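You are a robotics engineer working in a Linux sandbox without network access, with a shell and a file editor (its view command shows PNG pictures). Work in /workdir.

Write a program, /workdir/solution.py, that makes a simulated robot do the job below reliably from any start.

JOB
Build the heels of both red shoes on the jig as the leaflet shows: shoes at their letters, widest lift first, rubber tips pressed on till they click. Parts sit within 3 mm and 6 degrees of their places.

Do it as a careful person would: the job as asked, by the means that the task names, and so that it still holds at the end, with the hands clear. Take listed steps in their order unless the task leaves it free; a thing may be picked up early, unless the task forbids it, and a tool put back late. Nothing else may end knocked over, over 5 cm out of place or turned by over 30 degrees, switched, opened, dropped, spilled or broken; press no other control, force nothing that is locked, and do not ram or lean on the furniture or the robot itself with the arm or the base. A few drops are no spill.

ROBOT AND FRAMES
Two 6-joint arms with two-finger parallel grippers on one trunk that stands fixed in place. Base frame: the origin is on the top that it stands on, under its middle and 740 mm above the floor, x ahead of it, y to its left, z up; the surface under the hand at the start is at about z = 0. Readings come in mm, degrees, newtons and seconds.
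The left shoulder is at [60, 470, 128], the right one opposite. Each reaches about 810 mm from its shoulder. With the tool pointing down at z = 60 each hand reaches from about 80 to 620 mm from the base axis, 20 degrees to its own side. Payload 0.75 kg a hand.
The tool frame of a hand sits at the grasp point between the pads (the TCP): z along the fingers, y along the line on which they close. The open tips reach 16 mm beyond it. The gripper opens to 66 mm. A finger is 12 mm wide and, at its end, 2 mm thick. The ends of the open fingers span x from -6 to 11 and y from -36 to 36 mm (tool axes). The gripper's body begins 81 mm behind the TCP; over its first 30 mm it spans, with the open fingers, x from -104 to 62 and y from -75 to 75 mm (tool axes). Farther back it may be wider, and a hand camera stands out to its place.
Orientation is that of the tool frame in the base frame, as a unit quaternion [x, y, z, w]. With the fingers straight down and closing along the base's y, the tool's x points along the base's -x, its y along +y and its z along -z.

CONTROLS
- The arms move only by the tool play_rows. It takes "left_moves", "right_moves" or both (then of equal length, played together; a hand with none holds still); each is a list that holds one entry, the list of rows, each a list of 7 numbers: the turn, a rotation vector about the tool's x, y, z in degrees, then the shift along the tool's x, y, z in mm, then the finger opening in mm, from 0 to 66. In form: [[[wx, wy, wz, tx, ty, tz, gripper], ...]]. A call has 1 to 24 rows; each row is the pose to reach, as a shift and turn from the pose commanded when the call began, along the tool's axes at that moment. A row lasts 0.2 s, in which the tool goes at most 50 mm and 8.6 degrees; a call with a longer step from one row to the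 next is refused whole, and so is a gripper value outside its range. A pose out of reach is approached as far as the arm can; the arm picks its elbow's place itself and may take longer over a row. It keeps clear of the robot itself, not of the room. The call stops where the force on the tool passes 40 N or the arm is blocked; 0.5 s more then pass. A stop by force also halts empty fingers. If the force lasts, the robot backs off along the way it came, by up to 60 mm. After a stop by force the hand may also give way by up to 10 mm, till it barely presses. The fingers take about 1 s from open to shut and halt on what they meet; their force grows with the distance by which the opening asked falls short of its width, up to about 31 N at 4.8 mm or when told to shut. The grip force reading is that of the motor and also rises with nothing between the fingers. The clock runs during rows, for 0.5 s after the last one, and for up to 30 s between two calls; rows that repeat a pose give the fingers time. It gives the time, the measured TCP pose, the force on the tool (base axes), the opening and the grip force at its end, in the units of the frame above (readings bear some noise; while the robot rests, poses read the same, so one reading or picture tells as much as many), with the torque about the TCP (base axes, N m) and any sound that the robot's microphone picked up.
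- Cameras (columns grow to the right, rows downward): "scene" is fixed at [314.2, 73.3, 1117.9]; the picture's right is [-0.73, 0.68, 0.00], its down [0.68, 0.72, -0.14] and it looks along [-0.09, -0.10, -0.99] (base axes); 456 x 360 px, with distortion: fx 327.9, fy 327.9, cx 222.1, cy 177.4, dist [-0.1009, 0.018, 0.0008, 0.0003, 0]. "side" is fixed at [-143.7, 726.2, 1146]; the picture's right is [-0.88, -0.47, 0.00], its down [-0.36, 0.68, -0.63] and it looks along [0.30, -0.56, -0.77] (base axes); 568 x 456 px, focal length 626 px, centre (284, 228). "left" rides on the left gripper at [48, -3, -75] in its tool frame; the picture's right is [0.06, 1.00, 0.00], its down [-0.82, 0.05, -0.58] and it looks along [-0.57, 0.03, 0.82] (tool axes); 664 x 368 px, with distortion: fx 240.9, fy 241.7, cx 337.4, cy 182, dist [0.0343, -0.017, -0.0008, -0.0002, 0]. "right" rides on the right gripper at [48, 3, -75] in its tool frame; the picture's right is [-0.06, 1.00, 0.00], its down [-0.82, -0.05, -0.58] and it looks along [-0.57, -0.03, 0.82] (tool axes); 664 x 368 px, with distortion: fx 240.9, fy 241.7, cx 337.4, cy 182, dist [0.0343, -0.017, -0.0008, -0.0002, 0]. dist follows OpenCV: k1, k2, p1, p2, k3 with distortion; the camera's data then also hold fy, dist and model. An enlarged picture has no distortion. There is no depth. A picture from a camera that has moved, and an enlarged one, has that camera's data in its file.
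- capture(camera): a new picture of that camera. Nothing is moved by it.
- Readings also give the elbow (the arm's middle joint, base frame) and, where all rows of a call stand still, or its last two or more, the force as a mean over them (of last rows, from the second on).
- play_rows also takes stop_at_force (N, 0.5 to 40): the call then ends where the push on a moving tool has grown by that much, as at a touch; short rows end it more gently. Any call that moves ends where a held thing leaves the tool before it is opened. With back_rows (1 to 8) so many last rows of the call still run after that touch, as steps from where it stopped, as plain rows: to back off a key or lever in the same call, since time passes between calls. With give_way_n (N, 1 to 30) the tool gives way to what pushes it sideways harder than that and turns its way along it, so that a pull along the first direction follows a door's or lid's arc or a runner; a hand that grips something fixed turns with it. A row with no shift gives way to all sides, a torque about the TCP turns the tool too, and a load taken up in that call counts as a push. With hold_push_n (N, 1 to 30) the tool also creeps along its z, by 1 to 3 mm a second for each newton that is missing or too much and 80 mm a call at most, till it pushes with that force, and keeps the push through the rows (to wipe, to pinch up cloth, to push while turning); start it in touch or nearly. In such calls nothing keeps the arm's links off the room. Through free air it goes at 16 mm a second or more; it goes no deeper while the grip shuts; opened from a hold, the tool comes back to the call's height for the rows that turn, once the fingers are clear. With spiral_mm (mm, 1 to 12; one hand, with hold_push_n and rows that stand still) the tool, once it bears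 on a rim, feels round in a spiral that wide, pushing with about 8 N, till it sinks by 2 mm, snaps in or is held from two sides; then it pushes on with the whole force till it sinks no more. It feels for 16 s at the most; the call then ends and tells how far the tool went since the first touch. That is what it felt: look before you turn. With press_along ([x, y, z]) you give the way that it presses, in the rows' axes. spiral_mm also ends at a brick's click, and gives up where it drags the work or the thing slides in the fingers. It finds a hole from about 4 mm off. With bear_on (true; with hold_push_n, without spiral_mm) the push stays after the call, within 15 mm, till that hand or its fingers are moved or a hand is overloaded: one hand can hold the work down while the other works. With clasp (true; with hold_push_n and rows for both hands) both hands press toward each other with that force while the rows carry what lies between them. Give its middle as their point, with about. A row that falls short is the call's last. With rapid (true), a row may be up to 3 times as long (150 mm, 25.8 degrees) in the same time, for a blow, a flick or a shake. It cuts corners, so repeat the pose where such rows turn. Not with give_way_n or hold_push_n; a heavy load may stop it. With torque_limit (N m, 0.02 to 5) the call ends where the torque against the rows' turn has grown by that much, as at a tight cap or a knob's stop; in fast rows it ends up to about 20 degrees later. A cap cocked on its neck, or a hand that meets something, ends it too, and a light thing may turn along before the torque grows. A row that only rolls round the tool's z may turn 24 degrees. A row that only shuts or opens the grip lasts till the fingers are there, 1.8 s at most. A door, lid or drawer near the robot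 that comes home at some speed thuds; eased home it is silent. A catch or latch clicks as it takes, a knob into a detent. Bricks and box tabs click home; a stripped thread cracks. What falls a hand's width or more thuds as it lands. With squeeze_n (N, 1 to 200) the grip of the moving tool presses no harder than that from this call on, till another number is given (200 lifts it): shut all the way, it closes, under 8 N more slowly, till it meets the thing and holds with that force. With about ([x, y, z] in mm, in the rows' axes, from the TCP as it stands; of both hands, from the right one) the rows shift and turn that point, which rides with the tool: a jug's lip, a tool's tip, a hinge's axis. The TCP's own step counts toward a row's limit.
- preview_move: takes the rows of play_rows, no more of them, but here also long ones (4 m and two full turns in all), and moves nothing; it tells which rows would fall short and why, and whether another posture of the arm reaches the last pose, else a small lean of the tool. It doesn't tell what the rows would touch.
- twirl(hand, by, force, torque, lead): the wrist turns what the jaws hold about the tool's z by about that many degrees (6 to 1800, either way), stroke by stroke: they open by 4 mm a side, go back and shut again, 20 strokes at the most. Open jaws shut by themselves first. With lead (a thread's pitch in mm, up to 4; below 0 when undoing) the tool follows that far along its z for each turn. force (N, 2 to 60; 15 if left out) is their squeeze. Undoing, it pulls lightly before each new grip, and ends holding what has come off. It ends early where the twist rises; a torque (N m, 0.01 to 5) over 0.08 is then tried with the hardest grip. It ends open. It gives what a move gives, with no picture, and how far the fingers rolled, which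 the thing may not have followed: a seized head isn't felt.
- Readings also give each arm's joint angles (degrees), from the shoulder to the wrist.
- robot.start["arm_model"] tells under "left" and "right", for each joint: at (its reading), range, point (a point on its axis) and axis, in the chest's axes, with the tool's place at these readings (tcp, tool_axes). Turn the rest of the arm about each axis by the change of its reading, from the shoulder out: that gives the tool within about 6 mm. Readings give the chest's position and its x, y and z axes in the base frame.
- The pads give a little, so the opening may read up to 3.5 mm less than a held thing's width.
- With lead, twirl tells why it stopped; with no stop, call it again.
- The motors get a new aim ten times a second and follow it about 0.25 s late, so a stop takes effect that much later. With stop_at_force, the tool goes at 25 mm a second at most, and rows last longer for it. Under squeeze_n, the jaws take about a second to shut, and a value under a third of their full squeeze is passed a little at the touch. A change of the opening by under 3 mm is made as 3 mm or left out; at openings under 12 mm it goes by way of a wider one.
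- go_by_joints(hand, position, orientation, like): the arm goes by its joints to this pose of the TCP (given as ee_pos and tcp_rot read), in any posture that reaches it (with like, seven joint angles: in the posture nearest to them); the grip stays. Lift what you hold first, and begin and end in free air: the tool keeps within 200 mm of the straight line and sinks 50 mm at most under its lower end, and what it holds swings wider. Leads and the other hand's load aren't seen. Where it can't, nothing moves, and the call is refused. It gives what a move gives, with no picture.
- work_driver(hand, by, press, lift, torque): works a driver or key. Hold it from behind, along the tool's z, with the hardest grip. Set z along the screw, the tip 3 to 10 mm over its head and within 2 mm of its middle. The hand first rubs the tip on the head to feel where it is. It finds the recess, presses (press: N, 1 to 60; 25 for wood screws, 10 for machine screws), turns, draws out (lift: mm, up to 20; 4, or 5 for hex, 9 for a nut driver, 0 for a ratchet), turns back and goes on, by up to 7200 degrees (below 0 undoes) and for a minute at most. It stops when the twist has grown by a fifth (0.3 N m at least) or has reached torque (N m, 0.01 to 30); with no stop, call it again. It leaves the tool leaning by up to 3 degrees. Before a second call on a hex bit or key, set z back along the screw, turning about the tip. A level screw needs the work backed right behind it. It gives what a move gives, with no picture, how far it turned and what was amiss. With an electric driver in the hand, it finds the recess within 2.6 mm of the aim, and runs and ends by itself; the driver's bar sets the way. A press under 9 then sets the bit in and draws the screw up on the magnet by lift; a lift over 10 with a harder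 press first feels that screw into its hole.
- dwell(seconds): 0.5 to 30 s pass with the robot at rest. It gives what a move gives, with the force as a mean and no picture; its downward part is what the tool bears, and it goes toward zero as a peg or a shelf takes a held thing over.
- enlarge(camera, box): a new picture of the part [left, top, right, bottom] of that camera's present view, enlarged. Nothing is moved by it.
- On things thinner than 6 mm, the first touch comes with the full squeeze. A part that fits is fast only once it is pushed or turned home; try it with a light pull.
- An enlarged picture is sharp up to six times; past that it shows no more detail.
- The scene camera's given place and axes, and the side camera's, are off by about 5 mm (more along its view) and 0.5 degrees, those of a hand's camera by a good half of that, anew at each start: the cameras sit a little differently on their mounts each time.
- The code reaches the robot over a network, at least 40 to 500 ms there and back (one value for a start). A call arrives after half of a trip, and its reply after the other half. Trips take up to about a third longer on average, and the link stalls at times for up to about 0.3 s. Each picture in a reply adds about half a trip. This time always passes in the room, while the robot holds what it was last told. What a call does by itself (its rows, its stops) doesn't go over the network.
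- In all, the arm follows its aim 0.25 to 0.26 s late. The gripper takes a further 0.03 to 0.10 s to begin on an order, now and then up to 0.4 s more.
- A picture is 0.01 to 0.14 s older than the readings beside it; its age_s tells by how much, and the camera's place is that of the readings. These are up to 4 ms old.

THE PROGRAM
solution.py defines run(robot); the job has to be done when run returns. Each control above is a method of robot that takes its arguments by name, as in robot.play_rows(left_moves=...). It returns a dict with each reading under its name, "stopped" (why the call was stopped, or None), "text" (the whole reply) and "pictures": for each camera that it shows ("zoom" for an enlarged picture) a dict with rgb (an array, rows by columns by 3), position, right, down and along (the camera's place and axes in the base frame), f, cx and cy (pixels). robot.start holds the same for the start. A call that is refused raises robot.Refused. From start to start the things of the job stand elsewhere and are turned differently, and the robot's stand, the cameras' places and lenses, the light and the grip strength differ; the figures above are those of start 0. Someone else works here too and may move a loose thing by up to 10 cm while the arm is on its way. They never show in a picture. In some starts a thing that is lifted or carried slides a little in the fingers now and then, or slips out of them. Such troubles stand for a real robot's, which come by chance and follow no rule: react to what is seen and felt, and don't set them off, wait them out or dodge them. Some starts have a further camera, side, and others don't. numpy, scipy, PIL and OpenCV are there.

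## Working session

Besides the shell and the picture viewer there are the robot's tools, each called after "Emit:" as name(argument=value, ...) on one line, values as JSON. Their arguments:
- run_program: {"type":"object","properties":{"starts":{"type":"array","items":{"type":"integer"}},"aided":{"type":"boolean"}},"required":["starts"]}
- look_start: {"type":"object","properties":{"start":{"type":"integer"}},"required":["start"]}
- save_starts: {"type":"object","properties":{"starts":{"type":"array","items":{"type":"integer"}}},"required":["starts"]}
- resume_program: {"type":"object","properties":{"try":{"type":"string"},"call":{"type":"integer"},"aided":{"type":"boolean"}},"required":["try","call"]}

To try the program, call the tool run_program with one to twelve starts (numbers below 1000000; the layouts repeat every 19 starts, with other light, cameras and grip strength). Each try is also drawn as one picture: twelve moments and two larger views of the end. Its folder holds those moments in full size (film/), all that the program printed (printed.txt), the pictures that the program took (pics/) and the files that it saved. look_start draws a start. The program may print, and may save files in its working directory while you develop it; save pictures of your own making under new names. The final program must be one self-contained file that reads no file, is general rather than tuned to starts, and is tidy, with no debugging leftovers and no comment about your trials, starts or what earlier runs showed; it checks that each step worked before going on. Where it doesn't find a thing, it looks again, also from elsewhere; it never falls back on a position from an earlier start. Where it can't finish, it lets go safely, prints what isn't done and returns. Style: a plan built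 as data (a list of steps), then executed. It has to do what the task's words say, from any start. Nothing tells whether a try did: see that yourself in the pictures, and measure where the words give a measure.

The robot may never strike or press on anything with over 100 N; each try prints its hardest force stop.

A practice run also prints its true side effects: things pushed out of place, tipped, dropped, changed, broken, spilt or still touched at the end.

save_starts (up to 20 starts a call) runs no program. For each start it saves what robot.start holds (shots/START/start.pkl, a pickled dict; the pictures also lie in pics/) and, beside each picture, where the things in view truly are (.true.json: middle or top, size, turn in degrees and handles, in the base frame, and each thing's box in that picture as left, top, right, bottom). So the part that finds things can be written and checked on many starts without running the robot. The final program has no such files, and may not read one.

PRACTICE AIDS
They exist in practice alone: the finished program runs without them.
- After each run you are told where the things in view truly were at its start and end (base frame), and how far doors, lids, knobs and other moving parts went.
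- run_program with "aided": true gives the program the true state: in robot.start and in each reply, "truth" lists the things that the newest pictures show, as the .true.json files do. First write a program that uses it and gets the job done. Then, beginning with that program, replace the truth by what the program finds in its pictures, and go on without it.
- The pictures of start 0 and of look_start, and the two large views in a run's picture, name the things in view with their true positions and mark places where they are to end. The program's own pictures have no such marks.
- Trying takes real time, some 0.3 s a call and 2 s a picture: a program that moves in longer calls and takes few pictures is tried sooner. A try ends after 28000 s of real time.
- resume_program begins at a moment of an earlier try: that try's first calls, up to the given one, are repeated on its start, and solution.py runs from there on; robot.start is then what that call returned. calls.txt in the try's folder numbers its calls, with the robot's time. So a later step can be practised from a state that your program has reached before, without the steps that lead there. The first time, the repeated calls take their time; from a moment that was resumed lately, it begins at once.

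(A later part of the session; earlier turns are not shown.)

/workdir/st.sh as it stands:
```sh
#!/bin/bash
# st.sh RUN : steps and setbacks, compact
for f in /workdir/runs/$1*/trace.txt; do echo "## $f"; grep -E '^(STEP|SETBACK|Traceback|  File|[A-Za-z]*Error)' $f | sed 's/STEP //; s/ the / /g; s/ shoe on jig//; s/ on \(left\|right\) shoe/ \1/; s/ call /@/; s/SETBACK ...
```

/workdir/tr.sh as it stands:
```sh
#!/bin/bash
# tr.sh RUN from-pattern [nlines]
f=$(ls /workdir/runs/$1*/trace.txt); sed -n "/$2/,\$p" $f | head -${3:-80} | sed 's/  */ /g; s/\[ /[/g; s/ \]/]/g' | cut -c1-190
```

Emit:
run_program(starts=[0,1,4,6,7,8], aided=true)

```text
start 0: the program ran to its end; ended at 594 s after 350 calls; force stops 0; side effects: none; picture: runs/017_start0/film.png
truly, at the start (base frame, mm): heeling jig middle [330.0, -25.0, 59.0], turned -90.0 degrees; left red shoe middle [342.0, 175.0, 73.0], turned 0.0 degrees; brown heel lift middle [339.0, 275.0, 20.0], turned 1.0 degrees; cream heel lift middle [254.0, 274.0, 20.0], turned 1.0 degrees; orange heel lift middle [424.0, 275.0, 20.0], turned 1.0 degrees; grey heel lift middle [339.0, 357.0, 20.0], turned 1.0 degrees; right red shoe middle [346.0, -217.0, 73.0], turned 1.0 degrees; brown heel lift middle [432.0, -397.0, 20.0], turned 1.0 degrees; cream heel lift middle [347.0, -398.0, 20.0], turned 1.0 degrees; orange heel lift middle [261.0, -317.0, 20.0], turned 1.0 degrees; grey heel lift middle [346.0, -316.0, 20.0], turned 1.0 degrees; rubber heel tip middle [424.0, 357.0, 20.0], turned 1.0 degrees; rubber heel tip middle [262.0, -399.0, 20.0], turned 1.0 degrees; right heel parts board middle [347.0, -304.0, 51.0], turned -89.0 degrees; left heel parts board middle [341.0, 263.0, 51.0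], turned -89.0 degrees; leaflet middle [611.0, 11.0, 133.0], turned -85.0 degrees
truly, at the end (base frame, mm): heeling jig middle [330.0, -25.0, 59.0], turned -90.0 degrees; left red shoe middle [330.0, 28.0, 89.0], turned 0.0 degrees; brown heel lift middle [245.0, 27.0, 115.0], turned 0.0 degrees; cream heel lift middle [245.0, 27.0, 122.0], turned 0.0 degrees; orange heel lift middle [245.0, 27.0, 129.0], turned 0.0 degrees; grey heel lift middle [245.0, 27.0, 136.0], turned 1.0 degrees; right red shoe middle [330.0, -78.0, 89.0], turned 0.0 degrees; brown heel lift middle [245.0, -77.0, 115.0], turned 0.0 degrees; cream heel lift middle [245.0, -77.0, 122.0], turned 0.0 degrees; orange heel lift middle [245.0, -77.0, 129.0], turned 0.0 degrees; grey heel lift middle [245.0, -77.0, 136.0], turned 0.0 degrees; rubber heel tip middle [245.0, 27.0, 144.0], turned 1.0 degrees; rubber heel tip middle [245.0, -77.0, 144.0], turned 1.0 degrees; right heel parts board middle [347.0, -304.0, 51.0], turned -89.0 degrees; left heel parts board middle [341.0, 262.0, 51.0], turned -89.0 degrees; leaflet middle [611.0, 11.0, 133.0], turned -85.0 degrees
not done: press the left tip home - the left rubber tip has not clicked home

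start 1: the program ran to its end; ended at 239 s after 130 calls; force stops 0; side effects: heel shoe r is still touched; heel lift r0 is still touched; picture: runs/017_start1/film.png
truly, at the start (base frame, mm): heeling jig middle [330.0, 75.0, 59.0], turned -90.0 degrees; left red shoe middle [343.0, 246.0, 73.0], turned -2.0 degrees; brown heel lift middle [345.0, 345.0, 20.0], turned -2.0 degrees; cream heel lift middle [260.0, 349.0, 20.0], turned -2.0 degrees; orange heel lift middle [430.0, 342.0, 20.0], turned -2.0 degrees; grey heel lift middle [349.0, 427.0, 20.0], turned -2.0 degrees; right red shoe middle [327.0, -114.0, 73.0], turned 7.0 degrees; brown heel lift middle [432.0, -283.0, 20.0], turned 7.0 degrees; cream heel lift middle [348.0, -294.0, 20.0], turned 7.0 degrees; orange heel lift middle [253.0, -223.0, 20.0], turned 7.0 degrees; grey heel lift middle [338.0, -212.0, 20.0], turned 7.0 degrees; rubber heel tip middle [434.0, 424.0, 20.0], turned -2.0 degrees; rubber heel tip middle [264.0, -304.0, 20.0], turned 7.0 degrees; right heel parts board middle [338.0, -200.0, 51.0], turned -83.0 degrees; left heel parts board middle [347.0, 333.0, 51.0], turned -92.0 degrees; leaflet middle [614.0, -9.0, 133.0], turned -94.0 degrees
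truly, at the end (base frame, mm): heeling jig middle [330.0, 75.0, 59.0], turned -90.0 degrees; left red shoe middle [330.0, 127.0, 89.0], turned 0.0 degrees; brown heel lift middle [345.0, 346.0, 20.0], turned -3.0 degrees; cream heel lift middle [260.0, 350.0, 20.0], turned -2.0 degrees; orange heel lift middle [430.0, 342.0, 20.0], turned -3.0 degrees; grey heel lift middle [349.0, 428.0, 20.0], turned -3.0 degrees; right red shoe middle [316.0, 16.0, 128.0], turned -4.0 degrees; brown heel lift middle [246.0, 23.0, 184.0], turned -1.0 degrees; cream heel lift middle [348.0, -294.0, 20.0], turned 7.0 degrees; orange heel lift middle [254.0, -223.0, 20.0], turned 7.0 degrees; grey heel lift middle [338.0, -212.0, 20.0], turned 7.0 degrees; rubber heel tip middle [434.0, 424.0, 20.0], turned -3.0 degrees; rubber heel tip middle [264.0, -304.0, 20.0], turned 7.0 degrees; left heel parts board middle [346.0, 334.0, 51.0], turned -93.0 degrees; right heel parts board middle [338.0, -200.0, 51.0], turned -83.0 degrees; duster middle [264.0, 605.0, 19.0], its own corners [[333.0, 650.0, 1.0], [312.0, 576.0, 18.0], [174.0, 554.0, 1.0], [177.0, 636.0, 11.0]], 24% lying open
not done: put the brown lift on the right shoe - the right brown lift is not where it was

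start 4: the program ran to its end; ended at 416 s after 200 calls; force stops 0; side effects: heel shoe l is still touched; heel lift l0 is still touched; picture: runs/017_start4/film.png
truly, at the start (base frame, mm): heeling jig middle [330.0, -25.0, 59.0], turned -90.0 degrees; left red shoe middle [336.0, 157.0, 73.0], turned -2.0 degrees; brown heel lift middle [337.0, 256.0, 20.0], turned -2.0 degrees; cream heel lift middle [252.0, 259.0, 20.0], turned -2.0 degrees; orange heel lift middle [422.0, 254.0, 20.0], turned -2.0 degrees; grey heel lift middle [340.0, 338.0, 20.0], turned -2.0 degrees; right red shoe middle [333.0, -214.0, 73.0], turned 1.0 degrees; brown heel lift middle [420.0, -394.0, 20.0], turned 1.0 degrees; cream heel lift middle [335.0, -396.0, 20.0], turned 1.0 degrees; orange heel lift middle [248.0, -315.0, 20.0], turned 1.0 degrees; grey heel lift middle [334.0, -314.0, 20.0], turned 1.0 degrees; rubber heel tip middle [425.0, 336.0, 20.0], turned -2.0 degrees; rubber heel tip middle [250.0, -397.0, 20.0], turned 1.0 degrees; right heel parts board middle [335.0, -302.0, 51.0], turned -89.0 degrees; left heel parts board middle [339.0, 244.0, 51.0], turned -92.0 degrees; leaflet middle [593.0, -130.0, 133.0], turned -93.0 degrees
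truly, at the end (base frame, mm): heeling jig middle [330.0, -25.0, 59.0], turned -90.0 degrees; left red shoe middle [304.0, 25.0, 148.0], turned -2.0 degrees; brown heel lift middle [247.0, 26.0, 218.0], turned -1.0 degrees; cream heel lift middle [253.0, 258.0, 20.0], turned -2.0 degrees; orange heel lift middle [423.0, 254.0, 20.0], turned -1.0 degrees; grey heel lift middle [340.0, 338.0, 20.0], turned -2.0 degrees; right red shoe middle [330.0, -82.0, 90.0], turned -5.0 degrees; brown heel lift middle [245.0, -72.0, 115.0], turned -5.0 degrees; cream heel lift middle [335.0, -395.0, 20.0], turned 1.0 degrees; orange heel lift middle [249.0, -315.0, 20.0], turned 1.0 degrees; grey heel lift middle [334.0, -313.0, 20.0], turned 1.0 degrees; rubber heel tip middle [425.0, 336.0, 20.0], turned -1.0 degrees; rubber heel tip middle [250.0, -397.0, 20.0], turned 1.0 degrees; right heel parts board middle [335.0, -301.0, 51.0], turned -89.0 degrees; left heel parts board middle [339.0, 244.0, 51.0], turned -92.0 degrees; leaflet middle [593.0, -130.0, 133.0], turned -93.0 degrees
not done: put the brown lift on the left shoe - the left brown lift is not where it was

start 6: the program ran to its end; ended at 556 s after 329 calls; force stops 0; side effects: none; picture: runs/017_start6/film.png
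truly, at the start (base frame, mm): heeling jig middle [330.0, 75.0, 59.0], turned -90.0 degrees; left red shoe middle [346.0, 249.0, 73.0], turned -1.0 degrees; brown heel lift middle [346.0, 348.0, 20.0], turned -1.0 degrees; cream heel lift middle [261.0, 349.0, 20.0], turned -1.0 degrees; orange heel lift middle [431.0, 347.0, 20.0], turned -1.0 degrees; grey heel lift middle [347.0, 430.0, 20.0], turned -1.0 degrees; right red shoe middle [336.0, -117.0, 73.0], turned 3.0 degrees; brown heel lift middle [429.0, -294.0, 20.0], turned 3.0 degrees; cream heel lift middle [344.0, -298.0, 20.0], turned 3.0 degrees; orange heel lift middle [255.0, -221.0, 20.0], turned 3.0 degrees; grey heel lift middle [340.0, -216.0, 20.0], turned 3.0 degrees; rubber heel tip middle [432.0, 429.0, 20.0], turned -1.0 degrees; rubber heel tip middle [260.0, -303.0, 20.0], turned 3.0 degrees; right heel parts board middle [341.0, -204.0, 51.0], turned -87.0 degrees; left heel parts board middle [347.0, 336.0, 51.0], turned -91.0 degrees; leaflet middle [629.0, 25.0, 133.0], turned -93.0 degrees
truly, at the end (base frame, mm): heeling jig middle [330.0, 75.0, 59.0], turned -90.0 degrees; left red shoe middle [330.0, 128.0, 89.0], turned 0.0 degrees; brown heel lift middle [245.0, 127.0, 115.0], turned 0.0 degrees; cream heel lift middle [245.0, 127.0, 122.0], turned 1.0 degrees; orange heel lift middle [245.0, 127.0, 129.0], turned 1.0 degrees; grey heel lift middle [245.0, 127.0, 136.0], turned -1.0 degrees; right red shoe middle [330.0, 22.0, 89.0], turned 0.0 degrees; brown heel lift middle [245.0, 23.0, 115.0], turned 0.0 degrees; cream heel lift middle [245.0, 23.0, 122.0], turned 0.0 degrees; orange heel lift middle [245.0, 22.0, 129.0], turned 0.0 degrees; grey heel lift middle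 [245.0, 22.0, 136.0], turned 0.0 degrees; rubber heel tip middle [432.0, 429.0, 20.0], turned -1.0 degrees; rubber heel tip middle [245.0, 23.0, 144.0], turned 0.0 degrees; left heel parts board middle [348.0, 336.0, 51.0], turned -91.0 degrees; right heel parts board middle [341.0, -204.0, 51.0], turned -87.0 degrees; duster middle [264.0, 605.0, 19.0], its own corners [[333.0, 650.0, 1.0], [312.0, 576.0, 18.0], [174.0, 554.0, 1.0], [177.0, 636.0, 11.0]], 24% lying open
not done: press the right tip home - the right rubber tip has not clicked home

start 7: the program ran to its end; ended at 310 s after 169 calls; force stops 0; side effects: heel lift r1 is still touched; picture: runs/017_start7/film.png
truly, at the start (base frame, mm): heeling jig middle [330.0, 75.0, 59.0], turned -90.0 degrees; left red shoe middle [347.0, 247.0, 73.0], turned 1.0 degrees; brown heel lift middle [344.0, 347.0, 20.0], turned 1.0 degrees; cream heel lift middle [259.0, 346.0, 20.0], turned 1.0 degrees; orange heel lift middle [429.0, 348.0, 20.0], turned 1.0 degrees; grey heel lift middle [344.0, 429.0, 20.0], turned 1.0 degrees; right red shoe middle [340.0, -109.0, 73.0], turned 1.0 degrees; brown heel lift middle [425.0, -290.0, 20.0], turned 1.0 degrees; cream heel lift middle [340.0, -291.0, 20.0], turned 1.0 degrees; orange heel lift middle [255.0, -210.0, 20.0], turned 1.0 degrees; grey heel lift middle [340.0, -209.0, 20.0], turned 1.0 degrees; rubber heel tip middle [429.0, 430.0, 20.0], turned 1.0 degrees; rubber heel tip middle [256.0, -292.0, 20.0], turned 1.0 degrees; right heel parts board middle [341.0, -197.0, 51.0], turned -89.0 degrees; leaflet middle [594.0, 86.0, 133.0], turned -90.0 degrees; left heel parts board middle [346.0, 335.0, 51.0], turned -89.0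 degrees
truly, at the end (base frame, mm): heeling jig middle [318.0, 96.0, 59.0], turned -99.0 degrees; left red shoe middle [326.0, 180.0, 85.0], turned 14.0 degrees; brown heel lift middle [245.0, 161.0, 117.0], turned 14.0 degrees; cream heel lift middle [264.0, 357.0, 20.0], turned -1.0 degrees; orange heel lift middle [434.0, 354.0, 20.0], turned -1.0 degrees; grey heel lift middle [350.0, 438.0, 20.0], turned -1.0 degrees; right red shoe middle [307.0, 95.0, 80.0], turned -3.0 degrees; brown heel lift middle [218.0, 110.0, 89.0], turned -4.0 degrees; cream heel lift middle [243.0, 30.0, 150.0], turned -4.0 degrees; orange heel lift middle [255.0, -209.0, 20.0], turned 1.0 degrees; grey heel lift middle [340.0, -209.0, 20.0], turned 1.0 degrees; rubber heel tip middle [436.0, 436.0, 20.0], turned -1.0 degrees; rubber heel tip middle [256.0, -291.0, 20.0], turned 1.0 degrees; left heel parts board middle [351.0, 345.0, 51.0], turned -91.0 degrees; right heel parts board middle [341.0, -197.0, 51.0], turned -89.0 degrees; leaflet middle [594.0, 86.0, 133.0], turned -90.0 degrees
not done: put the cream lift on the right shoe - the right shoe is not where it was

start 8: the program ran to its end; ended at 279 s after 155 calls; force stops 0; side effects: heel shoe l is still touched; heel lift l0 is still touched; picture: runs/017_start8/film.png
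truly, at the start (base frame, mm): heeling jig middle [330.0, 25.0, 59.0], turned -90.0 degrees; left red shoe middle [340.0, 208.0, 73.0], turned 0.0 degrees; brown heel lift middle [338.0, 307.0, 20.0], turned 0.0 degrees; cream heel lift middle [253.0, 307.0, 20.0], turned 0.0 degrees; orange heel lift middle [423.0, 307.0, 20.0], turned 0.0 degrees; grey heel lift middle [339.0, 389.0, 20.0], turned 0.0 degrees; right red shoe middle [346.0, -142.0, 73.0], turned -2.0 degrees; brown heel lift middle [424.0, -326.0, 20.0], turned -2.0 degrees; cream heel lift middle [339.0, -323.0, 20.0], turned -2.0 degrees; orange heel lift middle [257.0, -238.0, 20.0], turned -2.0 degrees; grey heel lift middle [342.0, -241.0, 20.0], turned -2.0 degrees; rubber heel tip middle [424.0, 389.0, 20.0], turned 0.0 degrees; rubber heel tip middle [254.0, -320.0, 20.0], turned -2.0 degrees; right heel parts board middle [344.0, -229.0, 51.0], turned -92.0 degrees; left heel parts board middle [340.0, 295.0, 51.0], turned -90.0 degrees; leaflet middle [618.0, 92.0, 133.0], turned -94.0 degrees
truly, at the end (base frame, mm): heeling jig middle [330.0, 25.0, 59.0], turned -90.0 degrees; left red shoe middle [308.0, 78.0, 141.0], turned 2.0 degrees; brown heel lift middle [246.0, 76.0, 207.0], turned 1.0 degrees; cream heel lift middle [254.0, 306.0, 20.0], turned 0.0 degrees; orange heel lift middle [424.0, 307.0, 20.0], turned 0.0 degrees; grey heel lift middle [339.0, 389.0, 20.0], turned 0.0 degrees; right red shoe middle [330.0, -27.0, 89.0], turned 0.0 degrees; brown heel lift middle [245.0, -27.0, 115.0], turned 0.0 degrees; cream heel lift middle [339.0, -323.0, 20.0], turned -2.0 degrees; orange heel lift middle [257.0, -238.0, 20.0], turned -2.0 degrees; grey heel lift middle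 [342.0, -241.0, 20.0], turned -2.0 degrees; rubber heel tip middle [424.0, 389.0, 20.0], turned 0.0 degrees; rubber heel tip middle [254.0, -320.0, 20.0], turned -2.0 degrees; right heel parts board middle [344.0, -229.0, 51.0], turned -92.0 degrees; left heel parts board middle [340.0, 295.0, 51.0], turned -90.0 degrees; leaflet middle [618.0, 92.0, 133.0], turned -94.0 degrees
not done: put the brown lift on the left shoe - the left brown lift is not where it was
```

```bash
cd /workdir && ./st.sh 017; ./tr.sh 017_start8 'STEP put the brown lift on the left' 75 | grep -v -E 'board|PIC' | cut -c1-150 | tail -n +14
```

```text
## /workdir/runs/017_start0/trace.txt
clear right hand@1;clear left hand@2;find things on left@3;find things on right@13;set right@23;set left@51;!! left shoe did not go on@70;set left@70;brown lift right@90;brown lift left@114;cream lift right@139;cream lift left@164;orange lift right@187;orange lift left@209;grey lift right@229;grey lift left@249;rubber tip right@273;press right tip home@296;rubber tip left@308;press left tip home@331;!! left rubber tip has not clicked home@340;press left tip home@341;!! left rubber tip has not clicked home@342;press left tip home@343;!! left rubber tip has not clicked home@344;press left tip home@345;!! left rubber tip has not clicked home@346;press left tip home@347;!! left rubber tip has not clicked home@348;press left tip home@349;!! left rubber tip has not clicked home@350;
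## /workdir/runs/017_start1/trace.txt
clear right hand@1;clear left hand@2;find things on left@3;find things on right@13;set right@23;set left@52;brown lift right@79;!! right brown lift does not sit on pins@108;brown lift right@109;!! right brown lift is not where it was@126;brown lift right@126;!! right brown lift is not where it was@127;brown lift right@127;!! right brown lift is not where it was@128;brown lift right@128;!! right brown lift is not where it was@129;brown lift right@129;!! right brown lift is not where it was@130;
## /workdir/runs/017_start4/trace.txt
clear right hand@1;clear left hand@2;find things on left@3;find things on right@13;set right@23;set left@50;brown lift right@74;!! right brown lift does not sit on pins@100;brown lift right@101;!! right brown lift does not sit on pins@122;brown lift right@123;brown lift left@149;!! left brown lift does not sit on pins@169;brown lift left@170;!! left brown lift is not where it was@174;brown lift left@176;!! left brown lift is not where it was@195;brown lift left@195;!! left brown lift is not where it was@198;brown lift left@198;!! left brown lift is not where it was@199;brown lift left@199;!! left brown lift is not where it was@200;
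## /workdir/runs/017_start6/trace.txt
clear right hand@1;clear left hand@2;find things on left@3;find things on right@13;set right@23;!! right shoe did not go on@46;set right@46;set left@66;brown lift right@95;brown lift left@120;cream lift right@145;cream lift left@170;orange lift right@191;orange lift left@213;grey lift right@235;grey lift left@263;rubber tip right@286;press right tip home@310;!! right rubber tip has not clicked home@319;press right tip home@320;!! right rubber tip has not clicked home@321;press right tip home@322;!! right rubber tip has not clicked home@323;press right tip home@324;!! right rubber tip has not clicked home@325;press right tip home@326;!! right rubber tip has not clicked home@327;press right tip home@328;!! right rubber tip has not clicked home@329;
## /workdir/runs/017_start7/trace.txt
clear right hand@1;clear left hand@2;find things on left@3;find things on right@13;set right@23;set left@53;brown lift right@79;brown lift left@108;cream lift right@130;!! right hand does not come to its place@154;cream lift right@154;!! right shoe is not where it was@157;cream lift right@157;!! right shoe is not where it was@160;cream lift right@160;!! right shoe is not where it was@163;cream lift right@163;!! right shoe is not where it was@166;cream lift right@166;!! right shoe is not where it was@169;
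## /workdir/runs/017_start8/trace.txt
clear right hand@1;clear left hand@2;find things on left@3;find things on right@13;set right@23;set left@52;brown lift right@81;brown lift left@106;!! left brown lift does not sit on pins@129;brown lift left@130;!! left brown lift is not where it was@151;brown lift left@151;!! left brown lift is not where it was@152;brown lift left@152;!! left brown lift is not where it was@153;brown lift left@153;!! left brown lift is not where it was@154;brown lift left@154;!! left brown lift is not where it was@155;
 play left 23 t215 [267.9 76.2 181.8] ypr[-0.7 -1.2 0.7] trail [-2.5 -0.9 6.] F [0.1 -0.3 1.1] w 53.3 
 + left brown lift n66 sup0.94 sur0 col0.66 in hand [-10.4 -0. -14.2] ypr[0.2 0.1 -0.3] sd [0.4 0.4 0.3 0.6 0.6 0.6]
 + left shoe n82 sup0.95 sur7 col0.44 in jig [-83.5 51.6 112.] ypr[-0.3 -0. -0.] sd [0.1 0.1 0. 0.2 0.2 0.2]
 play left 10 t219 [265.6 72.2 163.] ypr[-0.7 -0.1 0.4] trail [-2.1 -2.4 4.9] F [-0.3 0. 1.7] w 53.3 
 + left brown lift n66 sup0.91 sur0 col0.66 in hand [-10.4 -0. -14.1] ypr[0.2 0.2 -0.2] sd [0.3 0.4 0.3 0.6 0.6 0.6]
 play left 10 t222 [265.1 74.1 164.2] ypr[-1.1 -0.2 0.3] trail [-2.5 -1.3 5.6] F [-0.8 -0.1 1.] w 53.3 
 + left brown lift n66 sup0.92 sur0 col0.65 in hand [-10.4 0. -14.1] ypr[0.2 0.2 -0.2] sd [0.3 0.3 0.3 0.6 0.6 0.6]
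 play left 6 t224 [265.4 73.4 149.3] ypr[-1.1 -0.1 0.4] trail [-2.1 -1.8 5.9] F [0. -0.6 2.1] w 53.3 
 == advance 0.4 miss [0.2 -0.1 0.4]
 + left brown lift n66 sup0.95 sur0 col0.67 in hand [-10.4 -0. -14.1] ypr[0.1 0.2 -0.1] sd [0.3 0.4 0.3 0.6 0.6 0.6]
 play left 7 t227 [265.6 73.2 129.5] ypr[-1.1 -0.2 0.2] trail [-1.8 -2.3 5.6] F [0.3 -1.4 4.8] w 53.3 
 == advance 0.1 miss [0.3 -0.4 0.1]
 play left 1 t228 [266.3 73.4 128.1] ypr[-1.1 -0.5 0.2] trail [-1.1 -2.1 4.2] F [0.9 -1.3 1.8] w 65.9 
 play left 10 t230 [266.7 73.6 187.3] ypr[-1.5 -0.1 1.1] trail [-2.9 0.3 -8.8] F [-0.3 -0.5 -2.9] w 65.9 
 + left shoe n135 sup0.96 sur1 col0.48 in jig [-83.7 51.8 111.8] ypr[-0.2 -0.1 0.1] sd [0.1 0.1 0. 0.1 0.1 0.2]
 + left brown lift n67 sup0.87 sur2 col0.71 WIDE5 in left shoe [0.3 -0.3 2.7] ypr[1. -4.6 -5.4] sd [1. 1.2 0.3 0.2 0.2 0.4]
SETBACK the left brown lift does not sit on the pins call 129
 play left 1 t232 [266.6 73.9 188.1] ypr[-1.5 -0.2 1.1] trail [-3. 0.3 -8.4] F [-0.4 -1.6 -3.7] w 65.9 
STEP put the brown lift on the left shoe call 130
 play left 11 t235 [258.9 80.8 183.6] ypr[-0.1 -4.7 -4.9] trail [-3.2 -0.5 4.7] F [-0.5 2. -0.6] w 65.9 
 + left brown lift n64 sup0.81 sur3 col0.71 in left shoe [0.2 -0.1 1.7] ypr[0.3 -3.4 -4.7] sd [0.8 0.9 0.3 0.2 0.2 0.4]
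 play left 10 t238 [264. 75.7 151.3] ypr[-0.2 -3.6 -4.8] trail [-2.1 -1.5 7.5] F [-0.6 0.1 2.1] w 65.9 
 + left brown lift n65 sup0.88 sur1 col0.72 WIDE5 in left shoe [0.2 -0.4 0.4] ypr[-0.2 -0.8 -0.1] sd [0.6 0.7 0.2 0.2 0.2 0.3]
 play left 10 t242 [265.1 72.6 145.] ypr[-0.7 -0. 0.1] trail [-2.3 -2.1 5.8] F [0. 0.2 1.1] w 65.9 
 + left brown lift n71 sup0.86 sur2 col0.72 in left shoe [0.2 -0.5 0.3] ypr[-0.2 -0.8 0.] sd [0.4 0.5 0.2 0.1 0.1 0.2]
 play left 7 t244 [265.5 73.1 129.2] ypr[-1.2 -0.2 0.2] trail [-1.7 -2.2 5.4] F [0.5 -1.6 1.8] w 65.9 
 == advance -0.5 miss [0.5 0.1 -0.4]
 + left brown lift n70 sup0.86 sur1 col0.70 in left shoe [0.1 -0.5 0.2] ypr[-0.2 -0.6 0.1] sd [0.3 0.3 0.1 0.1 0.1 0.2]
 play left 1 t247 [265.6 73.1 128.1] ypr[-1.2 -0.1 0.4] trail [-1.6 -2. 4.6] F [-1.2 1.5 0.6] w 54.4 
 play left 8 t249 [268.3 73.8 151.3] ypr[-1.2 -0. 1.6] trail [-0.7 0.8 -12.4] F [1.5 -4.5 -6.] w 54.4 
 + left brown lift n69 sup0.80 sur8 col0.66 in hand [-10.6 -0.1 -15.7] ypr[0.3 2.4 -0.3] sd [0.4 0.4 0.3 0.6 0.6 0.6]
 - left shoe n90 sup0.14 sur3 col0.36
 play left 11 t254 [263.1 73.5 178.6] ypr[-1.2 -2.4 0.9] trail [-4.1 -1.6 3.7] F [-0.7 -0.9 0.5] w 54.4 
 - left brown lift n69 sup0.25 sur1 col0.63
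 + left brown lift n71 sup0.76 sur15 col0.62 WIDE5 in hand [-10.9 -0.1 -13.3] ypr[0.9 20.3 -0.1] sd [0.3 0.3 0.3 0.6 0.6 0.6]
 - left shoe n86 sup0.27 sur0 col0.25
 + left shoe n84 sup0.90 sur41 col0.39 WIDE5 in jig [-85.2 52.1 162.5] ypr[0.3 16.7 0.] sd [0.2 0.1 0.1 0.4 0.3 0.4]
 play left 11 t258 [263.4 73.8 213.9] ypr[-1.2 -3.6 0.2] trail [-4.3 -1.4 3.2] F [-2.5 2.2 0.1] w 54.0 
 - left brown lift n72 sup0.24 sur2 col0.62
 + left brown lift n70 sup0.73 sur7 col0.59 WIDE5 in hand [-10.8 -0. -12.3] ypr[1.5 32.7 0.5] sd [0.3 0.2 0.4 0.6 0.6 0.6]
 - left shoe n94 sup0.11 sur2 col0.28
 play left 12 t263 [258.2 72.4 215.9] ypr[-2.1 -16.1 0.] trail [-6.4 -2.8 3.6] F [-2.4 -1.2 0.5] w 54.0 
 - left brown lift n70 sup0.21 sur2 col0.53
 + left brown lift n69 sup0.70 sur8 col0.53 WIDE5 in hand [-10.7 0.1 -11.] ypr[1. 45.9 -0.3] sd [0.3 0.2 0.5 0.6 0.6 0.6]
```

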